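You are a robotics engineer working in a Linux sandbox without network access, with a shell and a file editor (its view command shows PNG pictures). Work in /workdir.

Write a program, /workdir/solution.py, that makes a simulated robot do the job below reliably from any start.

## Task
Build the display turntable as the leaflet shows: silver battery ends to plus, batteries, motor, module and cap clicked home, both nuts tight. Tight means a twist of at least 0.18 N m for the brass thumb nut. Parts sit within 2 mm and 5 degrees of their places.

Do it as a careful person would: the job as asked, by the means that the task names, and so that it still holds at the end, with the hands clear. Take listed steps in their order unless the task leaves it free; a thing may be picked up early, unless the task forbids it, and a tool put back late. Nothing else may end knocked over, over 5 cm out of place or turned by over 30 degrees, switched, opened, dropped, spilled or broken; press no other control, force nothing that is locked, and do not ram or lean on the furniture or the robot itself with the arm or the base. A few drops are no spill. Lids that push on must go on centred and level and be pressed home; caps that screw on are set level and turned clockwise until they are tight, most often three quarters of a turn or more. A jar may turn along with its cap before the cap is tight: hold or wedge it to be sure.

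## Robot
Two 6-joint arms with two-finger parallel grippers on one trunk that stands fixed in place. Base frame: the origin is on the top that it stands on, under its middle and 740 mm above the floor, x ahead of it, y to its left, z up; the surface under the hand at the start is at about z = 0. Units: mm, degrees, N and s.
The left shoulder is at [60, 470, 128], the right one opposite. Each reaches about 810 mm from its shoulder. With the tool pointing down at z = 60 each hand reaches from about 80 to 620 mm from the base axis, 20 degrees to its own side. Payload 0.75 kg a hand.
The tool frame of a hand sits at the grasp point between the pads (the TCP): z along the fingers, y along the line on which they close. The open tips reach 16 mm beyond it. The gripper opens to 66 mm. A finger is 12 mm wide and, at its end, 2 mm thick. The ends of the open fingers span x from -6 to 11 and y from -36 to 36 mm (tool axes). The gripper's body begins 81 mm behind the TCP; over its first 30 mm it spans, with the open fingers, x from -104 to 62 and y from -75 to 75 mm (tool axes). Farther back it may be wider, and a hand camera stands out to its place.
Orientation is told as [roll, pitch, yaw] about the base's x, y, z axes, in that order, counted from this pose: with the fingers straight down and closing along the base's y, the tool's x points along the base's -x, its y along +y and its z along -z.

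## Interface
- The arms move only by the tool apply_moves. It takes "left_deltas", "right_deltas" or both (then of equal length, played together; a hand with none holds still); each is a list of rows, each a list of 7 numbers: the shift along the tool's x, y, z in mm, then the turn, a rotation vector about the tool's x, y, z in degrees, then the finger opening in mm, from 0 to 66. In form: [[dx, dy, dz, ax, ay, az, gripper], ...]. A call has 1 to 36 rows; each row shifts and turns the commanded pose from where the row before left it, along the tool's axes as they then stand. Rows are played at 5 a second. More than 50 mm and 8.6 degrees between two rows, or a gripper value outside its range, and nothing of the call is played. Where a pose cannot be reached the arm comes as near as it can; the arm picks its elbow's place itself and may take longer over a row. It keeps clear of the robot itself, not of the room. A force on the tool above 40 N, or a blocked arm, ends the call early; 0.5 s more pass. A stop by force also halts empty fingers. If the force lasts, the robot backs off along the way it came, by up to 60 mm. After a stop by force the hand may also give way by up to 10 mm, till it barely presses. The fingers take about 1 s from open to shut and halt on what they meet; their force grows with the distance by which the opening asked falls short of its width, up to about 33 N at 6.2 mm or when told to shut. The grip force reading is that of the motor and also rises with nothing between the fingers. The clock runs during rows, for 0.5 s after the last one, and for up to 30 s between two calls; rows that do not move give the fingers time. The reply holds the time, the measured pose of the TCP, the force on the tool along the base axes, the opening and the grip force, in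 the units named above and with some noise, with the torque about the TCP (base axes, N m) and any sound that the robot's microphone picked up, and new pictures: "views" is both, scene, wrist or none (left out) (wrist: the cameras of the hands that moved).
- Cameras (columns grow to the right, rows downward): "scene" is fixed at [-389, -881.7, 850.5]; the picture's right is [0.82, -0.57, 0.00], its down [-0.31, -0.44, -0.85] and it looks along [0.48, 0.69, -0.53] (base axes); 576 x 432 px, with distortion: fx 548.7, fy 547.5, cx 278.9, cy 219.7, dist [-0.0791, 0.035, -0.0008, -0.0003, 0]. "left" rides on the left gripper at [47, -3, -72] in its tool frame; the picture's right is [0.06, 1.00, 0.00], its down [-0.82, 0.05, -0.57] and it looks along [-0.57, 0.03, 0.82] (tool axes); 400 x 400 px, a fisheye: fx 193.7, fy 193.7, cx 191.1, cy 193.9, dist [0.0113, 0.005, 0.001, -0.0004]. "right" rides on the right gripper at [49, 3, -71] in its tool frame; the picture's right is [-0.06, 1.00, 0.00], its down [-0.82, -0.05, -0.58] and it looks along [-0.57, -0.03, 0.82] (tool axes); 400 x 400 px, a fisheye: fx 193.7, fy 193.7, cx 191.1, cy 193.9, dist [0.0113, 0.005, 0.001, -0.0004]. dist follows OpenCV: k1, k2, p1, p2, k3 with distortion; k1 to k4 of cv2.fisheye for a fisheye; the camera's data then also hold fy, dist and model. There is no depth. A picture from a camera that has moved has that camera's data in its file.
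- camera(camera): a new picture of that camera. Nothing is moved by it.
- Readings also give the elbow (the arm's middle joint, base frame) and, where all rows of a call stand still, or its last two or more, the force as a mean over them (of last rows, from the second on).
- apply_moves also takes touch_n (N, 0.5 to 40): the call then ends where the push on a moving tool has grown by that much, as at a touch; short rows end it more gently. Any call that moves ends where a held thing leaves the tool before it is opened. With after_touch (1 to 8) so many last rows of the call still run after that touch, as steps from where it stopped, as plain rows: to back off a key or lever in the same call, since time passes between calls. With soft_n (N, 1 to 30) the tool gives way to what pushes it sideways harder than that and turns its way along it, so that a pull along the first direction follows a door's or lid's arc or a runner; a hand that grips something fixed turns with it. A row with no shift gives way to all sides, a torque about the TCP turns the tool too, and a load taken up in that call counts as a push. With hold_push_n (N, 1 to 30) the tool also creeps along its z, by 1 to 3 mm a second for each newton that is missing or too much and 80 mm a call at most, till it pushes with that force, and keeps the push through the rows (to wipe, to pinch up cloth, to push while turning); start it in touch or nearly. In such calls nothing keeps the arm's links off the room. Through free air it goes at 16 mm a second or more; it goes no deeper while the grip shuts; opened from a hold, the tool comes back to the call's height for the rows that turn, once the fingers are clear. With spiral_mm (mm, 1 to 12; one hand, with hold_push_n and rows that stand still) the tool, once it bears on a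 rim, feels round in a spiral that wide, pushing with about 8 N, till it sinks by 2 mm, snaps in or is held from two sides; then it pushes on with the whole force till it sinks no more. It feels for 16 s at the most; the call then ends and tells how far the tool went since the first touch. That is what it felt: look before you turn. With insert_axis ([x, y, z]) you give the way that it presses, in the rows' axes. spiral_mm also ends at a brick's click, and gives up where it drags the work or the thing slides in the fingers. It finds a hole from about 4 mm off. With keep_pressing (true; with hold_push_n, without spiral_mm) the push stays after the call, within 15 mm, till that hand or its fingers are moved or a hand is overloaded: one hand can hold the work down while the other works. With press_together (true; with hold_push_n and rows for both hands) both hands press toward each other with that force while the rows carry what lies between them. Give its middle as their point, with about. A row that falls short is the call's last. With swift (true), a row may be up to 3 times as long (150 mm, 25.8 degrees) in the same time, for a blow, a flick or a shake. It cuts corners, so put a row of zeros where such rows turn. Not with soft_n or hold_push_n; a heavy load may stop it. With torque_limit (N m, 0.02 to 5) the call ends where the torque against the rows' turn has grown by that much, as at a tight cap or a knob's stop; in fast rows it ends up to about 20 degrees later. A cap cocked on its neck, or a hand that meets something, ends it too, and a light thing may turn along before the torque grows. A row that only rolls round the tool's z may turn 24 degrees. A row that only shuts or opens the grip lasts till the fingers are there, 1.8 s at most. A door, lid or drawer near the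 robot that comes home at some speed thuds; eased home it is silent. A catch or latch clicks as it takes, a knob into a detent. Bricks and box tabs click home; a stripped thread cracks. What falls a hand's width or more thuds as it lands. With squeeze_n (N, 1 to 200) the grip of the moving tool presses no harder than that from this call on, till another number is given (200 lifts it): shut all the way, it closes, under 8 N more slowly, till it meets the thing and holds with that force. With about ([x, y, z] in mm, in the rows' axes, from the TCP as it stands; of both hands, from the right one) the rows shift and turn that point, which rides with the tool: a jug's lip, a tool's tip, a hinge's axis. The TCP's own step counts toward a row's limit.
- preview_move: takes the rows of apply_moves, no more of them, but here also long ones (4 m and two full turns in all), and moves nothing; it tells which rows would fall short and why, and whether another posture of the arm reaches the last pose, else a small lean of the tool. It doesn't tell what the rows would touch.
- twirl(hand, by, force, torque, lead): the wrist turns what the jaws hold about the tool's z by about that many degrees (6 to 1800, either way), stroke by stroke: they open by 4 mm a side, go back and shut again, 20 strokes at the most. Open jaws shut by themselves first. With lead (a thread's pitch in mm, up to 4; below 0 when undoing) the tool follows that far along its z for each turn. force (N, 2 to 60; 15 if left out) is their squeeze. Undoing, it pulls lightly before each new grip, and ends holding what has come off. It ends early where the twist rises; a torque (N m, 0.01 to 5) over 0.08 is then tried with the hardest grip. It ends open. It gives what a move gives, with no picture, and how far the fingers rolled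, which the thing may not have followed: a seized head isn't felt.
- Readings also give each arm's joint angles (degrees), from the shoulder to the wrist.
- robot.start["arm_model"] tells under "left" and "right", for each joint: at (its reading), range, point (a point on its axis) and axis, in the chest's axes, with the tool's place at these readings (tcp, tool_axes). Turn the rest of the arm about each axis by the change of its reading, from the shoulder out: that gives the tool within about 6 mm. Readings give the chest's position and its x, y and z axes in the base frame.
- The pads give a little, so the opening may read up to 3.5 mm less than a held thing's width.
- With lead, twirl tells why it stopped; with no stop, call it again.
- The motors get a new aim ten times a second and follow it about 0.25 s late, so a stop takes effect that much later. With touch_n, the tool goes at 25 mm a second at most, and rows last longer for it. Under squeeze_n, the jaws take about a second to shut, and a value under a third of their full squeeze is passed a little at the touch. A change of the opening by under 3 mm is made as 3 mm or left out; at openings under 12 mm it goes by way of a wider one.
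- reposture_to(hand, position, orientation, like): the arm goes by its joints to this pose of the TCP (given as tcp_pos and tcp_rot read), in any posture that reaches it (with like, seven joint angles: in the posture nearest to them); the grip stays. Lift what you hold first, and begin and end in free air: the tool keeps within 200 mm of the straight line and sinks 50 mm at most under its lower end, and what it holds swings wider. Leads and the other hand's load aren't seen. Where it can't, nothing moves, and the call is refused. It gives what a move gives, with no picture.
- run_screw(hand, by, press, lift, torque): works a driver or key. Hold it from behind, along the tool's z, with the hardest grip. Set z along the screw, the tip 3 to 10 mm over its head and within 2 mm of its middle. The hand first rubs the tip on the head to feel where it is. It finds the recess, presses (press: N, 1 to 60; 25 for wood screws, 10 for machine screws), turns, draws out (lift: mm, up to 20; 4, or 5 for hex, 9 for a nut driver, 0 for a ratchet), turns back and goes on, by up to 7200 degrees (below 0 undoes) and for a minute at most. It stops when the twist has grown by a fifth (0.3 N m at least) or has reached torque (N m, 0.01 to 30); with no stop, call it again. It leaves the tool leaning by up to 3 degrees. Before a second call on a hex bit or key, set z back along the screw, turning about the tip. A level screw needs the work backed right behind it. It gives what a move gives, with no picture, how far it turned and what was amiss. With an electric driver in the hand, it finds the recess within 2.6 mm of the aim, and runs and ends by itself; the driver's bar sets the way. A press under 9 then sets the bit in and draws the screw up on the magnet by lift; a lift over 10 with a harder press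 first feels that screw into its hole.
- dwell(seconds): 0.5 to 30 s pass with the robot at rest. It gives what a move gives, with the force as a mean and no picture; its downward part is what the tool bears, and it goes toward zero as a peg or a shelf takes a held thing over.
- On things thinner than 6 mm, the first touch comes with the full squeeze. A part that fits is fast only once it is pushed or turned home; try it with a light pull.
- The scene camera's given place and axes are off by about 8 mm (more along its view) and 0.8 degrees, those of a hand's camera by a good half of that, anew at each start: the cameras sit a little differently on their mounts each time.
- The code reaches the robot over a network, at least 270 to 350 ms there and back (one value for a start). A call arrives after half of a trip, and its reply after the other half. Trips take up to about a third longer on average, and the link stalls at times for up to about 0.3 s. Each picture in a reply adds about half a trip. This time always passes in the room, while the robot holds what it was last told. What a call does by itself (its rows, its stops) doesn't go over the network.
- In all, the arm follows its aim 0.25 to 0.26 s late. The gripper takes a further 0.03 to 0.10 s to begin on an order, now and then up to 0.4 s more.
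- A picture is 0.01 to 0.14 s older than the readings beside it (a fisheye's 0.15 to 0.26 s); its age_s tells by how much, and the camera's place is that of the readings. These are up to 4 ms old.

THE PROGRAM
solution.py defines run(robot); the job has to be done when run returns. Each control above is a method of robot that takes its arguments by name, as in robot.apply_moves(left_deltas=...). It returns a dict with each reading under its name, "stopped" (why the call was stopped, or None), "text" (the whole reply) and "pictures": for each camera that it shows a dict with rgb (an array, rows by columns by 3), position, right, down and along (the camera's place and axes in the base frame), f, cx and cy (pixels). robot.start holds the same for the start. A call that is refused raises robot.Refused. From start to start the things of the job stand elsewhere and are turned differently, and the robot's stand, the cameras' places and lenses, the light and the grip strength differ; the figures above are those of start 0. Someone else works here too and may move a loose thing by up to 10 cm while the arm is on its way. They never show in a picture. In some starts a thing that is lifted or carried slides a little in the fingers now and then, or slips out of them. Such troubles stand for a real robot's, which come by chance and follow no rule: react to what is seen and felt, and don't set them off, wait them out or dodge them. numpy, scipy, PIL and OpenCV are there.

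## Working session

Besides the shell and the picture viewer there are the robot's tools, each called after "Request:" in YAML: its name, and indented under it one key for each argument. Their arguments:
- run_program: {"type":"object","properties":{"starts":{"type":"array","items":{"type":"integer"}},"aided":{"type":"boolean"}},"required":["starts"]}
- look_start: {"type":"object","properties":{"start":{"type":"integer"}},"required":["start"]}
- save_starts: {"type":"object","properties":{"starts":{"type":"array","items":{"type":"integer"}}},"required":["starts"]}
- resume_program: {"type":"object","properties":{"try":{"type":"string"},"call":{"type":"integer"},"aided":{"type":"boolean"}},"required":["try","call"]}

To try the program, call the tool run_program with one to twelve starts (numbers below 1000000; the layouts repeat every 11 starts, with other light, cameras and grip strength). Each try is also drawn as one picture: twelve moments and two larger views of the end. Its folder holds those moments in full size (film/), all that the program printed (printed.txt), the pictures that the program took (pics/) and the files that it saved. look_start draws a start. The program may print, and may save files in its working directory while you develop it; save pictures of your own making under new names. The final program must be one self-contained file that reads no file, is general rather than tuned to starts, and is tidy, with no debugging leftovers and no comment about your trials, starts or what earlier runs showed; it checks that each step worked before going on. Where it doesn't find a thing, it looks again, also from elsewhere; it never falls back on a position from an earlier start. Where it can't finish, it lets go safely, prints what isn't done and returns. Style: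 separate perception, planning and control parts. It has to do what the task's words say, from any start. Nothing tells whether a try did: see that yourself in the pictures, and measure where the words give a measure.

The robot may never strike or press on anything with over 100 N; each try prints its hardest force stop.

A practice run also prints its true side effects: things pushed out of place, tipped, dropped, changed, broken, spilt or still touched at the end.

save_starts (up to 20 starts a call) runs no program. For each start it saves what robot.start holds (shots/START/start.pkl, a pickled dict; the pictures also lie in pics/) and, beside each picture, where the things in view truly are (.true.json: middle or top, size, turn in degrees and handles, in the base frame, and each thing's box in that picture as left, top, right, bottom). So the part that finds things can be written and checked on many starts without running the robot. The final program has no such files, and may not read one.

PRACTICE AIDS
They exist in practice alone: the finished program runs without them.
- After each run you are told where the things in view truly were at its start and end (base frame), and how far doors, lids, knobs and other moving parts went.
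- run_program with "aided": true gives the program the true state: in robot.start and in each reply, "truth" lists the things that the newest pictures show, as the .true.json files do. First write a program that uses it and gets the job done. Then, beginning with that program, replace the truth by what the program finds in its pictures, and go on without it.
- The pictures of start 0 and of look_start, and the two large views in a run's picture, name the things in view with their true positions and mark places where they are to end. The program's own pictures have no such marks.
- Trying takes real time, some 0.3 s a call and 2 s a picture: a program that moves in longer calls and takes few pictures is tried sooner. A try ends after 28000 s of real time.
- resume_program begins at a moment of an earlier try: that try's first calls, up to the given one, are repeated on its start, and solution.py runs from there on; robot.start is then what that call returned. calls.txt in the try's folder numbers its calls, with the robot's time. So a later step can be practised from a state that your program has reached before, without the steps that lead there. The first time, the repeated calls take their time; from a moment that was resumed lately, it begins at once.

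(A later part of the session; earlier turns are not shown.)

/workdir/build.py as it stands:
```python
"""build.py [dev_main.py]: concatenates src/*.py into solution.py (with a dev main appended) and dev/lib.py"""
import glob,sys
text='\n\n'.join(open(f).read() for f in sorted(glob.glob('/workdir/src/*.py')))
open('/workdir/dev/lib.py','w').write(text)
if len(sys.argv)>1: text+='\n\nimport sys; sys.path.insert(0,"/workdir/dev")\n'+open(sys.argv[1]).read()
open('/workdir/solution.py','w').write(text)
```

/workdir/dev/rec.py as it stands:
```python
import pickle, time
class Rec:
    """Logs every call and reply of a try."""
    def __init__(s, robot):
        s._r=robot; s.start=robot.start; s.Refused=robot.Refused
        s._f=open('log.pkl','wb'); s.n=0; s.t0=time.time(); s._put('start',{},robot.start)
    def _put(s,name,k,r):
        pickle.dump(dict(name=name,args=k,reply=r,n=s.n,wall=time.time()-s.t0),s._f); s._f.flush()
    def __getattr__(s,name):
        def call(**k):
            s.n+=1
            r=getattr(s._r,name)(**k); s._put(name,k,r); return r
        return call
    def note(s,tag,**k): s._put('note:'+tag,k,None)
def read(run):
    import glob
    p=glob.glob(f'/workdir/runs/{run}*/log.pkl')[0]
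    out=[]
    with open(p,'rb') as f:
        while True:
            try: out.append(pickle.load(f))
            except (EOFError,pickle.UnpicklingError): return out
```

```bash
cd /workdir; grep -v glide runs/037_start26/out.txt | cut -c1-200 | head -44
```

```text
STEP 2 module call 0 sim 383.00 wall 112.51 cpu 0.43
  inspect left [('ball', [272.4, 457.7, 10.9], 0, np.float64(0.59))]
  strays [([213.0, 466.0, 15.0], 87, np.float64(0.49)), ([213.0, 466.0, 15.0], 87, np.float64(0.49)), ([213.0, 466.0, 15.0], 87, np.float64(0.46))]
PLAN module left inf False None
TROUBLE no way to grip the module is free
  inspect left [('ball', [272.7, 457.6, 10.1], 0, np.float64(0.62))]
  strays [([213.0, 465.0, 15.0], 87, np.float64(0.47)), ([220.0, 480.0, 19.0], 88, np.float64(0.44)), ([223.0, 470.0, 24.0], 104, np.float64(0.38))]
PLAN module left inf False None
TROUBLE no way to grip the module is free
  inspect left [('ball', [273.1, 458.0, 10.1], 0, np.float64(0.57))]
  strays [([213.0, 466.0, 15.0], 87, np.float64(0.5)), ([214.0, 466.0, 15.0], 87, np.float64(0.47)), ([213.0, 466.0, 15.0], 87, np.float64(0.47))]
PLAN module left inf False None
TROUBLE no way to grip the module is free
  inspect left [('ball', [273.1, 457.7, 9.5], 0, np.float64(0.66))]
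  strays [([220.0, 480.0, 20.0], 87, np.float64(0.43)), ([220.0, 480.0, 20.0], 87, np.float64(0.43)), ([216.0, 466.0, 15.0], 87, np.float64(0.42))]
PLAN module left inf False None
TROUBLE no way to grip the module is free
  inspect left [('ball', [272.2, 457.1, 10.4], 0, np.float64(0.6))]
  strays [([204.0, 472.0, 21.0], 93, np.float64(0.38)), ([204.0, 472.0, 21.0], 93, np.float64(0.38)), ([205.0, 472.0, 21.0], 92, np.float64(0.38))]
TROUBLE the module is not where it was seen
  tight travel 79.97 [237.5  604.39 176.66] [126.07 593.54 167.95] 354.46 17.59 15.82
  tight travel 67.02 [126.66 593.88 170.16] [340.  440.1 220. ] 138.12 14.74 23.95
SURVEY 13 [('platter', [468.0, -322.0, 9.0], np.float64(0.79)), ('red gear', [334.0, -295.0, 10.0], np.float64(0.68)), ('blue gear', [243.0, -224.0, 10.0], np.float64(0.73)), ('top plate', [380.0, 343
  strays [([214.0, 465.0, 15.0], 86, np.float64(0.57)), ([214.0, 465.0, 15.0], 86, np.float64(0.57)), ([214.0, 465.0, 15.0], 86, np.float64(0.57))]
  inspect left [('ball', [272.1, 457.5, 10.3], 0, np.float64(0.56))]
  strays [([213.0, 479.0, 14.0], 92, np.float64(0.32)), ([213.0, 479.0, 14.0], 92, np.float64(0.32)), ([213.0, 479.0, 14.0], 92, np.float64(0.32))]
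  strays [([220.0, 473.0, 14.0], 94, np.float64(0.35)), ([205.0, 472.0, 25.0], 98, np.float64(0.34)), ([213.0, 466.0, 15.0], 87, np.float64(0.33))]
TROUBLE the module is not where it was seen
SURVEY 14 [('platter', [468.0, -324.0, 8.0], np.float64(0.78)), ('red gear', [335.0, -295.0, 9.0], np.float64(0.71)), ('blue gear', [242.0, -223.0, 9.0], np.float64(0.73)), ('top plate', [380.0, 343.0
  inspect left [('ball', [272.8, 457.4, 10.1], 0, np.float64(0.58))]
  strays [([218.0, 461.0, 20.0], 105, np.float64(0.36)), ([213.0, 479.0, 15.0], 92, np.float64(0.36)), ([213.0, 479.0, 15.0], 92, np.float64(0.35))]
TROUBLE the module is not where it was seen
  tight travel 92.81 [286.68 589.35 157.32] [131.67 578.08 158.64] 128.18 19.39 12.37
  tight travel 97.10 [132.52 579.24 161.82] [340.  440.1 220. ] 138.16 21.36 30.87
SURVEY 16 [('platter', [468.0, -322.0, 8.0], np.float64(0.8)), ('red gear', [334.0, -294.0, 10.0], np.float64(0.68)), ('blue gear', [242.0, -224.0, 10.0], np.float64(0.73)), ('top plate', [380.0, 343.
  strays [([223.0, 470.0, 30.0], 110, np.float64(0.57)), ([222.0, 470.0, 29.0], 110, np.float64(0.53)), ([220.0, 468.0, 36.0], 110, np.float64(0.53))]
  inspect left [('ball', [273.0, 457.9, 9.3], 0, np.float64(0.57))]
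  strays [([213.0, 480.0, 15.0], 94, np.float64(0.45)), ([213.0, 480.0, 15.0], 92, np.float64(0.45)), ([213.0, 480.0, 15.0], 94, np.float64(0.45))]
PLAN module left inf False None
TROUBLE no way to grip the module is free
  inspect left [('ball', [272.7, 457.4, 9.5], 0, np.float64(0.57))]
  strays [([213.0, 465.0, 13.0], 89, np.float64(0.47)), ([212.0, 480.0, 14.0], 94, np.float64(0.42)), ([213.0, 480.0, 14.0], 92, np.float64(0.42))]
PLAN module left inf False None
TROUBLE no way to grip the module is free
```

```bash
cd /workdir && python3 build.py dev/m_full.py && wc -l solution.py src/*.py && cat dev/m_full.py
```

```text
  2627 solution.py
    26 src/00_head.py
     8 src/05_log.py
   318 src/10_geometry.py
    98 src/15_chain.py
   186 src/20_kit.py
   109 src/25_workplace.py
   327 src/30_perception.py
   293 src/35_finding.py
   301 src/40_planning.py
   253 src/50_control.py
   225 src/60_crew.py
   397 src/70_builder.py
  5168 total
from rec import Rec
import pickle, json, glob, time, traceback
WORDS={'battery':BATTERY,'module':MODULE,'motor':MOTOR,'white':WHITE,'yellow':YELLOW,'blue':BLUE,'red d':RED,'top plate':PLATE,'nut':NUT,'ball':BALL,'platter':PLATTER,'cap':CAP}
class Pk(pickle.Pickler):
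    def persistent_id(s,o):
        if isinstance(o,Kind): return ('kind',o.name)
        if isinstance(o,Rec): return ('robot',)
        if isinstance(o,type) and o.__name__ in globals() and globals()[o.__name__] is o and o is not Rec and o.__module__==Kind.__module__: return ('class',o.__name__)
    def reducer_override(s,o):
        if type(o).__module__==Kind.__module__ and not isinstance(o,type) and hasattr(o,'__dict__'):
            d={k:v for k,v in o.__dict__.items() if k not in('_slopes','clear','staggers')}|({'_slopes':{}} if isinstance(o,Picture) else {})
            return object.__new__,(type(o),),d
        return NotImplemented
def load(robot,run,tag):
    class U(pickle.Unpickler):
        def persistent_load(s,i): return robot if i[0]=='robot' else globals()[i[1]] if i[0]=='class' else [k for k in WORDS.values() if k.name==i[1]][0]
    return U(open(glob.glob(f'/workdir/runs/{run}*/state_{tag}.pkl')[0],'rb')).load()
_install=Builder.install; _run=run; T0=time.time()
WP=[None]
def install(self,kind,seat):
    WP[0]=self
    robot=self.crew.arms[0].robot; i=len(LEAFLET)-len(self.steps)
    with open(f'state_{i}.pkl','wb') as f: Pk(f).dump(self)
    log('STEP',i,kind.name,'call',robot.n,'sim',max(a.reply['time_s'] for a in self.crew.arms),'wall',time.time()-T0,'cpu',time.process_time())
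    _install(self,kind,seat)
Builder.install=install
CAP_S=3800; CAP_T=9; TR=[0]; _eh=Builder.empty_hands
def eh(self): TR[0]+=1; _eh(self)
Builder.empty_hands=eh
_take=Arm._take; KNOWN=('stops so far','time_s','left_','right_','chest','left joints','right joints','pictures','truth')
def take(self,reply):
    _take(self,reply)
    if reply['time_s']>CAP_S or TR[0]>CAP_T: raise RuntimeError('DEV CAP')
    x=[l for l in reply['text'].splitlines() if not l.startswith(KNOWN)]
    if x and x!=['heard: snap'] and self.robot.n: log('  !!',self.robot.n,x,self.hand[:3,3],self.width)
Arm._take=take
def report(arm,tag):
    k=arm.load; arm.robot.note('inhand',kind=k.name,side=arm.side,grasp=arm.held,held=arm.held); TT=arm.reply.get('truth') or []
    T=[t for t in TT if any(w in t['name'] and v is k for w,v in WORDS.items()) and abs(t['centre'][2]-arm.hand[2,3])<28 and length(np.subtract(t['centre'],arm.hand[:3,3]))<50]
    C=[t for t in TT if 'chassis' in t['name']]; e=''
    if T and C:
        w=WP[0].workplace; est=carry(inverse(w.chassis)@arm.hand@arm.held,(0,0,k.height/2)); tr=turn(Z*(-90-C[0]['yaw']))@(np.array(T[0]['centre'])-(*C[0]['centre'][:2],0))
        xa=unit((inverse(w.chassis)@arm.hand)[:3,0]*(X+Y)); d=est-tr
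        if length(tr[:2])<110: e=f'ERR {arm.side} {k.name}| {d[0]:.2f} {d[1]:.2f} {d[2]:.2f} {d@xa:.2f} {d@np.cross(xa,Z):.2f}'
    log('    pic',arm.robot.n,'held',arm.held[:3,3],'tilt',tilt_of(arm.hand@arm.held),'w',arm.width,[(t['centre'],t['tilt']) for t in T],e)
_slid=Handler.has_slid
def has_slid(arm,picture):
    res=_slid(arm,picture); report(arm,'hover'); return res
Handler.has_slid=staticmethod(has_slid)
RESUME=None; UNTIL=16
def run(robot):
    robot=Rec(robot)
    try:
        if RESUME:
            b=load(robot,*RESUME); b.scout.staggers=itertools.cycle((1.0,-1.0,0.5,0.0))
            for a in b.crew.arms: a._take(robot.start); a._forget_aim(); a.opening=float(np.clip(a.width,0,66))
            while len(b.steps)>16-UNTIL: b.install(*b.steps[0]); b.steps.pop(0)
            b.withdraw()
        else: _run(robot)
    except Exception: log(traceback.format_exc()); print(traceback.format_exc()[-150:])
    import resource; log('END',robot.n,time.time()-T0,'cpu',time.process_time(),'MB',resource.getrusage(0).ru_maxrss//1000)
```

```bash
cd /workdir && cat src/70_builder.py
```

```text
class Handler:
    """Picks parts up, brings them to places and lets them go."""

    # Where to try, from the aim, when a part does not go on; how to turn one with a square hole.
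    PECKS = [shift(*step) for step in (0 * X, 0 * X, *(1.5 * circle(6)[[0, 3, 1, 4, 2, 5]]))]
    TWISTS = [spin(angle) for angle in (0, 0, 13, -13, 26, -26, 39, -39)]
    PUSHING = 33.0  # N

    def __init__(self, crew, scout):
        self.crew, self.scout = crew, scout
        self.origin = None  # where the last part was picked up

    @property
    def workplace(self):
        return self.crew.workplace

    def pick(self, arm, part, grip):
        kind, workplace = part.kind, self.workplace
        workplace.mishaps.append(part.pose @ grip)
        hover = within_reach(workplace, arm, moved(part.pose @ grip, 45 * way_out(part, grip)))
        opening = widest_opening(workplace, hover, kind.span(grip), (30, 20, 14, 9), part)
        if not track(part, self.crew.travel(arm, hover, opening, look=True)):
            raise Trouble(f"the {kind.name} has moved")
        self._straddle(arm, part, grip)
        before, opening = inverse(arm.hand) @ part.pose, arm.opening
        arm.set_opening(0)
        pictures = [arm.look()]
        log("  closed", arm.width, arm.force)
        if not -3.5 < arm.width - kind.span(grip) < 1.5:
            arm.set_opening(opening)
            raise Trouble(f"the fingers missed the {kind.name}")
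        workplace.forget(part)
        arm.load, arm.held, self.origin = kind, squared_up(kind, before), part.pose
        pictures.append(arm.rise(30, look=True))
        arm.check_hold()
        arm.held = find_grasp(kind, arm.held, pictures)
        workplace.mishaps.pop()

    def _straddle(self, arm, part, grip):
        """Brings the open fingers down on both sides of a part."""
        for _ in range(3):
            goal, way = part.pose @ grip, way_out(part, grip)
            opening = widest_opening(self.workplace, goal, part.kind.span(grip), (16, 12, 9), part)
            arm.go(moved(goal, 22 * way), opening, stride=14)
            arm.approach(goal, PAD, 15, 0, way)
            is_there = track(part, arm.look(), between_fingers=True)
            miss = arm.miss(part.pose @ grip, PAD) @ arm.hand[:3, :3]
            log("  miss", miss, arm.force)
            if is_there and (abs(miss) < (1.8, 3.5, 2.5)).all():
                return
            arm.rise(22, way=way)
            if not is_there:
                raise Trouble(f"the {part.kind.name} has moved")
        raise Trouble(f"the fingers do not get down to the {part.kind.name}")

    @staticmethod
    def has_slid(arm, picture):
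        """Looks at the load, and once more if it seems to have slid; notes how it sits now."""
        arm.check_hold()
        if find_slide(arm.load, arm.held, [picture]) is None:
            return False
        held = find_slide(arm.load, arm.held, [picture, arm.rise(15, look=True)])
        if held is not None:
            log("  SLID", gap(arm.held, held))
            arm.held = held
        return held is not None

    def bring(self, arm, targets, height):
        """Takes the load to some height over one of these poses; returns that one, and a picture."""
        for _ in range(3):
            hands = [target @ inverse(arm.held) for target in targets]
            goal = easiest(self.workplace, arm, hands, arm.span + 4, slack=2.0)[1]
            if goal is None:
                raise Trouble(f"the {arm.load.name} cannot be put there as it is held")
            target = goal @ arm.held
            picture = self.crew.travel(arm, within_reach(self.workplace, arm, moved(goal, height * Z)), look=True)
            if not self.has_slid(arm, picture):
                break
        return target, picture

    def put_down(self, arm, targets):
        """Sets the load down on the bench at one of these poses."""
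        target, _ = self.bring(arm, targets, 26)
        arm.approach(target @ inverse(arm.held), arm.held[:3, 3], 18, 4)
        self.let_down(arm)

    def let_down(self, arm):
        """Lowers the load where it is till something bears it, and lets it go."""
        skin = carry(arm.hand @ arm.held, arm.load.shape.skin)
        drop = (skin[:, 2] - self.workplace.floor(skin)).min()
        arm.heard = ""
        arm.descend(moved(arm.hand, -drop * Z), arm.held[:3, 3], -6, steering=0, stride=2)
        part = Part(arm.load, arm.hand @ arm.held)
        self.release(arm)
        self.workplace.note([part])

    def release(self, arm):
        opening = widest_opening(self.workplace, arm.hand, arm.span, (16, 12, 9, 6))
        arm.load = None
        arm.relax()
        arm.set_opening(opening)
        arm.rise(30)

    def insert(self, arm, seat, standing_off=0.0):
        """Puts the load into its seat on the chassis, or on it if it stands off by so much.

        Tells whether it was felt to go in; else it has slipped from the fingers over its seat.
        """
        kind, workplace = arm.load, self.workplace
        hover = kind.guide + kind.overhang + 24
        for peck in self.TWISTS if kind is PLATTER else self.PECKS:
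            target, picture = self.bring(arm, turns_of(workplace.chassis @ seat @ peck, kind.symmetry), hover)
            tried = inverse(workplace.chassis) @ target
            if kind is not PLATE and not self.scout.check_chassis([picture], [(kind.shape, picture.hand @ arm.held)]):
                raise Misfit("the chassis is not where it was")
            target, is_in = workplace.chassis @ tried, False
            with suppress(Stopped):
                is_in = self._line_up(arm, target, hover - 8) and self._enter(arm, target, standing_off)
            if is_in or arm.has_lost_load():
                self.release(arm)
                return is_in
            arm.rise(max(hover - (arm.hand @ arm.held - target)[2, 3], 2))
        raise Misfit(f"the {kind.name} does not go into its place")

    @staticmethod
    def _line_up(arm, target, height):
        """Brings the load down to just over what it goes on; tells whether it is in line there."""
        goal, point, guide = target @ inverse(arm.held), arm.held[:3, 3], arm.load.guide
        for _ in range(3):
            arm.approach(goal, point, height, guide + 1.5)
            log("  at", -arm.miss(goal, point))
            if length(arm.miss(goal, point)[:2]) < 1.1:
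                return True
            arm.rise(height - guide + 3)
        return False

    def _enter(self, arm, target, standing_off):
        """Lets the load down, and pushes it if it has to click; tells whether it went on."""
        kind, goal, point = arm.load, target @ inverse(arm.held), arm.held[:3, 3]
        height = arm.descend(goal, point, -3.5 if kind.clicks else standing_off - 3, steering=0, stride=2)
        log("  down", height, arm.heard)
        if arm.has_lost_load():
            return False
        if not kind.clicks:
            return height < max(standing_off + 2.2, 4.5)
        if height < kind.guide + 1:
            with suppress(Stopped):
                arm.push(goal, point, self.PUSHING)
        return "snap" in arm.heard or -arm.miss(goal, point)[2] < 1.5

    def press_home(self, arm, kind, seat):
        """Presses a part that stands in its seat with the shut fingertips; tells whether it is home."""
        crown = self.workplace.chassis @ seat @ shift(*kind.crown)
        hands = [turned @ spin(90) @ pitch(lean) @ pose(POINTING_DOWN) @ shift(*-Fingers.TIP)
                 for turned in turns_of(crown, 2 if kind.length else 24) for lean in LEANS[:5]]
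        goal = easiest(self.workplace, arm, hands, 0, slack=2.0)[1]
        if goal is None:
            raise Trouble(f"the {kind.name} cannot be pressed")
        self.crew.travel(arm, within_reach(self.workplace, arm, moved(goal, (kind.guide + 24) * Z)), 0)
        with suppress(Stopped):
            arm.approach(goal, Fingers.TIP, kind.guide + 16, -3)
            arm.push(goal, Fingers.TIP, self.PUSHING)
        height = -arm.miss(goal, Fingers.TIP)[2]
        arm.relax()
        arm.rise(25)
        return "snap" in arm.heard or height < 1.5


class NutDriver:
    """Turns a thumb nut down its stud with the wrist, and tight."""

    STROKE = 300.0       # degrees
    SINKS = 0.8          # mm a stroke
    START = 6.0          # mm over the plate, where the thread takes the nut
    TIGHT = 0.31         # N m as read; a third of it is the wrist's own friction
    AMPLE = 0.36
    GRIP = np.array([0.0, 0.0, Fingers.TIP_Z + NUT.tips])  # the nut's underside, from the tool

    def __init__(self, crew, scout, seat):
        self.crew, self.scout, self.seat = crew, scout, seat
        self.arm = crew.nearest(self.foot)

    @property
    def foot(self):
        return carry(self.crew.workplace.chassis, self.seat[:3, 3])

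    def drive(self):
        self.run_down(np.clip(self.height(), 0.3, self.START))
        twist = self.tighten()
        if self.height() > 2.5 or twist < self.TIGHT:
            raise Trouble("the nut is not tight")
        return True

    def height(self):
        """How far the nut stands over the plate."""
        error = self.scout.seat_error(self.arm, NUT, self.seat, play=self.START)
        if error is None:
            raise Trouble("the nut is not to be seen on its stud")
        return error[2]

    def hand_at(self, height, roll):
        return aimed(self.arm, self.foot + height * Z, self.GRIP, roll)

    def come_down(self, height, roll):
        arm, goal = self.arm, self.hand_at(height, roll)
        hover = within_reach(self.crew.workplace, arm, moved(goal, 26 * Z))
        self.crew.travel(arm, hover, NUT.width + 14)
        arm.approach(goal, self.GRIP, 16, 1)

    def grip(self, height):
        arm = self.arm
        for _ in range(3):
            goal = self.hand_at(height, roll_of(arm, arm.hand))
            if length(arm.miss(goal, self.GRIP)) > 1.2:
                arm.align(goal, self.GRIP)
        log("  grip", -arm.miss(goal, self.GRIP))
        arm.set_opening(0)
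        if not -3.5 < arm.width - NUT.width < 1.5:
            self.let_go()
            raise Trouble("the fingers missed the nut")
        arm.bear_down(arm.hand, self.GRIP, 3)

    def let_go(self):
        self.arm.relax(NUT.width + 9)

    def run_down(self, height):
        """Turns the nut till it meets resistance."""
        arm = self.arm
        self.come_down(height, self.STROKE / 2)
        for _ in range(12):
            self.grip(height)
            try:
                arm.roll(self.STROKE, rate=23 if height > 2 else 12, torque_limit=0.08)
            except Stopped:
                log("  snug", height, carry(arm.hand, self.GRIP) - self.foot, arm.joints[5], arm.torque[2], arm.width)
                self.let_go()
                return arm.rise(20)
            log("  stroke", height, carry(arm.hand, self.GRIP) - self.foot, arm.joints[5], arm.torque[2], arm.width)
            self.let_go()
            height = max(height - self.SINKS, 0.3)
            arm.roll(-self.STROKE)
        arm.rise(20)
        raise Trouble("the nut does not run down its thread")

    def tighten(self):
        """Short twists, since the hand rolls off a nut that no longer turns; returns the hardest."""
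        arm, hardest = self.arm, 0.0
        self.come_down(0.3, 30)
        for _ in range(4):
            self.grip(0.3)
            for _ in range(3):
                arm.roll(5, rate=3, still=0)
                log("  twist", arm.torque[2], (arm.aim - arm.joints) @ arm.chain.clockwise, carry(arm.hand, self.GRIP) - self.foot, arm.width)
                hardest = max(hardest, arm.torque[2])
            self.let_go()
            if hardest > self.AMPLE:
                break
        arm.rise(20)
        return hardest


class Builder:
    """Works through the leaflet, step by step."""

    def __init__(self, robot):
        self.crew = Crew(robot)
        self.scout = Scout(self.crew)
        self.handler = Handler(self.crew, self.scout)
        self.steps = list(LEAFLET)

    @property
    def workplace(self):
        return self.crew.workplace

    def build(self):
        self.scout.get_bearings()
        self.scout.survey()
        while self.steps:
            self.install(*self.steps[0])
            self.steps.pop(0)

    def install(self, kind, seat):
        if kind is PLATTER:
            seat = seat @ self.persist(self.scout.shaft_turn, 3)
        seat = self.persist(lambda: self.deliver(kind, seat), 12)
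        if kind is NUT:
            self.persist(NutDriver(self.crew, self.scout, seat).drive, 3)
        self.workplace.add_built(Part(kind, self.workplace.chassis @ seat))

    def persist(self, action, attempts):
        """Repeats an action till it returns a result."""
        last = None
        for _ in range(attempts):
            try:
                result = action()
                if result is not None:
                    return result
            except Trouble as trouble:
                print(f"Trying again: {trouble}.")
                log("TROUBLE", trouble)
                last = trouble
                self.empty_hands()
                if isinstance(trouble, Misfit):
                    self.scout.find_chassis_again()
        raise last or Trouble("a part does not get nearer to its seat")

    def deliver(self, kind, seat):
        """Takes a part toward its seat; once it is there, returns the pose it has on the chassis."""
        arm, part = self.choose(kind, seat)
        part = self.scout.inspect(arm, part)
        targets = turns_of(self.workplace.chassis @ seat, kind.symmetry)
        way = plan_delivery(self.workplace, arm, self.crew.arms, part, targets)
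        log("PLAN", kind.name, arm.side, way.cost, way.grip is not None and (angle_between(way.grip[:3, 2], -Z) // 1, kind.span(way.grip)), way.stopovers and (way.stopovers[0][:3, 3], tilt_of(way.stopovers[0])))
        if way.grip is None:
            raise Trouble(f"no way to grip the {kind.name} is free")
        self.handler.pick(arm, part, way.grip)
        if way.stopovers:
            return self.handler.put_down(arm, way.stopovers)
        play = NutDriver.START if kind is NUT else 0.0
        return self.confirm(arm, kind, seat, play, self.handler.insert(arm, seat, play))

    def confirm(self, arm, kind, seat, play, went_in):
        """Looks whether a part is in its seat, and presses it home if it has not clicked.

        Returns its pose on the chassis. One that was felt to go in, and is not found to have
        strayed, is taken to be in.
        """
        has_clicked = kind.clicks and "snap" in arm.heard
        is_home = has_clicked or not kind.clicks
        for _ in range(3):
            with suppress(Trouble):
                error = self.scout.seat_error(arm, kind, seat, play)
                if error is not None and not is_home:
                    is_home = self.handler.press_home(arm, kind, seat)
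                elif error is not None and kind.tolerates(error):
                    return seat @ levelled(nudge(error)) if kind.is_large else seat
        log("NOT SEATED?")
        if not has_clicked:
            place = self.workplace.chassis @ seat
            self.scout.look_around(kind, place[:3, 3])
            parts = [part for part in self.workplace.candidates(kind) if part.score > 0.45]
            seated = [part for part in parts if kind.tolerates(gap(place, part.pose))]
            if not seated and (not went_in or len(parts) == self.workplace.needed(kind)):
                raise Trouble(f"the {kind.name} has not stayed in its seat")
        print(f"The pictures do not confirm that the {kind.name} is in its seat.")
        return seat

    def choose(self, kind, seat):
        """The arm and the part that suit a step best."""
        for _ in range(2):
            if not self.workplace.candidates(kind):
                self.scout.hunt(kind)
        pairs = [(arm, part) for part in self.workplace.candidates(kind) for arm in self.crew.arms]
        if not pairs:
            raise Trouble(f"no {kind.name} is to be seen")
        targets = turns_of(self.workplace.chassis @ seat, kind.symmetry)

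        def cost(pair):
            arm, part = pair
            direct = plan_carry(self.workplace, arm, part, targets, 2 * RELAY_COST).cost
            return min(direct, RELAY_COST + 1 + length(part.position - arm.chain.shoulder) / 200)

        return min(pairs, key=cost)

    def empty_hands(self):
        """After a trouble: puts down a part that is still held, and looks where a lost one fell."""
        for arm in self.crew.arms:
            spots = free_spots(self.workplace, Part(arm.load, arm.hand), [arm])[:3] if arm.load else []
            for targets in [*(turns_of(spot, 24) for spot in spots), [self.handler.origin]]:
                if arm.load and not arm.has_lost_load():
                    with suppress(Trouble):
                        self.handler.put_down(arm, targets)
            if arm.has_lost_load():
                kind, below = arm.load, (arm.hand @ arm.held)[:3, 3] * (X + Y)
                log("LOST", arm.load.name, arm.hand[:3, 3], carry(inverse(self.workplace.chassis), below))
                arm.load = None
                self.scout.look_around(kind, below + BOARD_TOP * Z)
            elif arm.load:
                self.handler.let_down(arm)

    def withdraw(self):
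        with suppress(Trouble):
            self.empty_hands()
        for arm in self.crew.arms:
            with suppress(Trouble):
                self.crew.park(arm)


def run(robot):
    builder = Builder(robot)
    try:
        builder.build()
    except (Trouble, robot.Refused) as trouble:
        print(f"Stopped: {trouble}.")
        print("Not done:", ", ".join(kind.name for kind, _ in builder.steps))
    if builder.workplace:
        builder.withdraw()
```

```bash
cd /workdir
cp -r src src_v10
```

```text
(no output)
```

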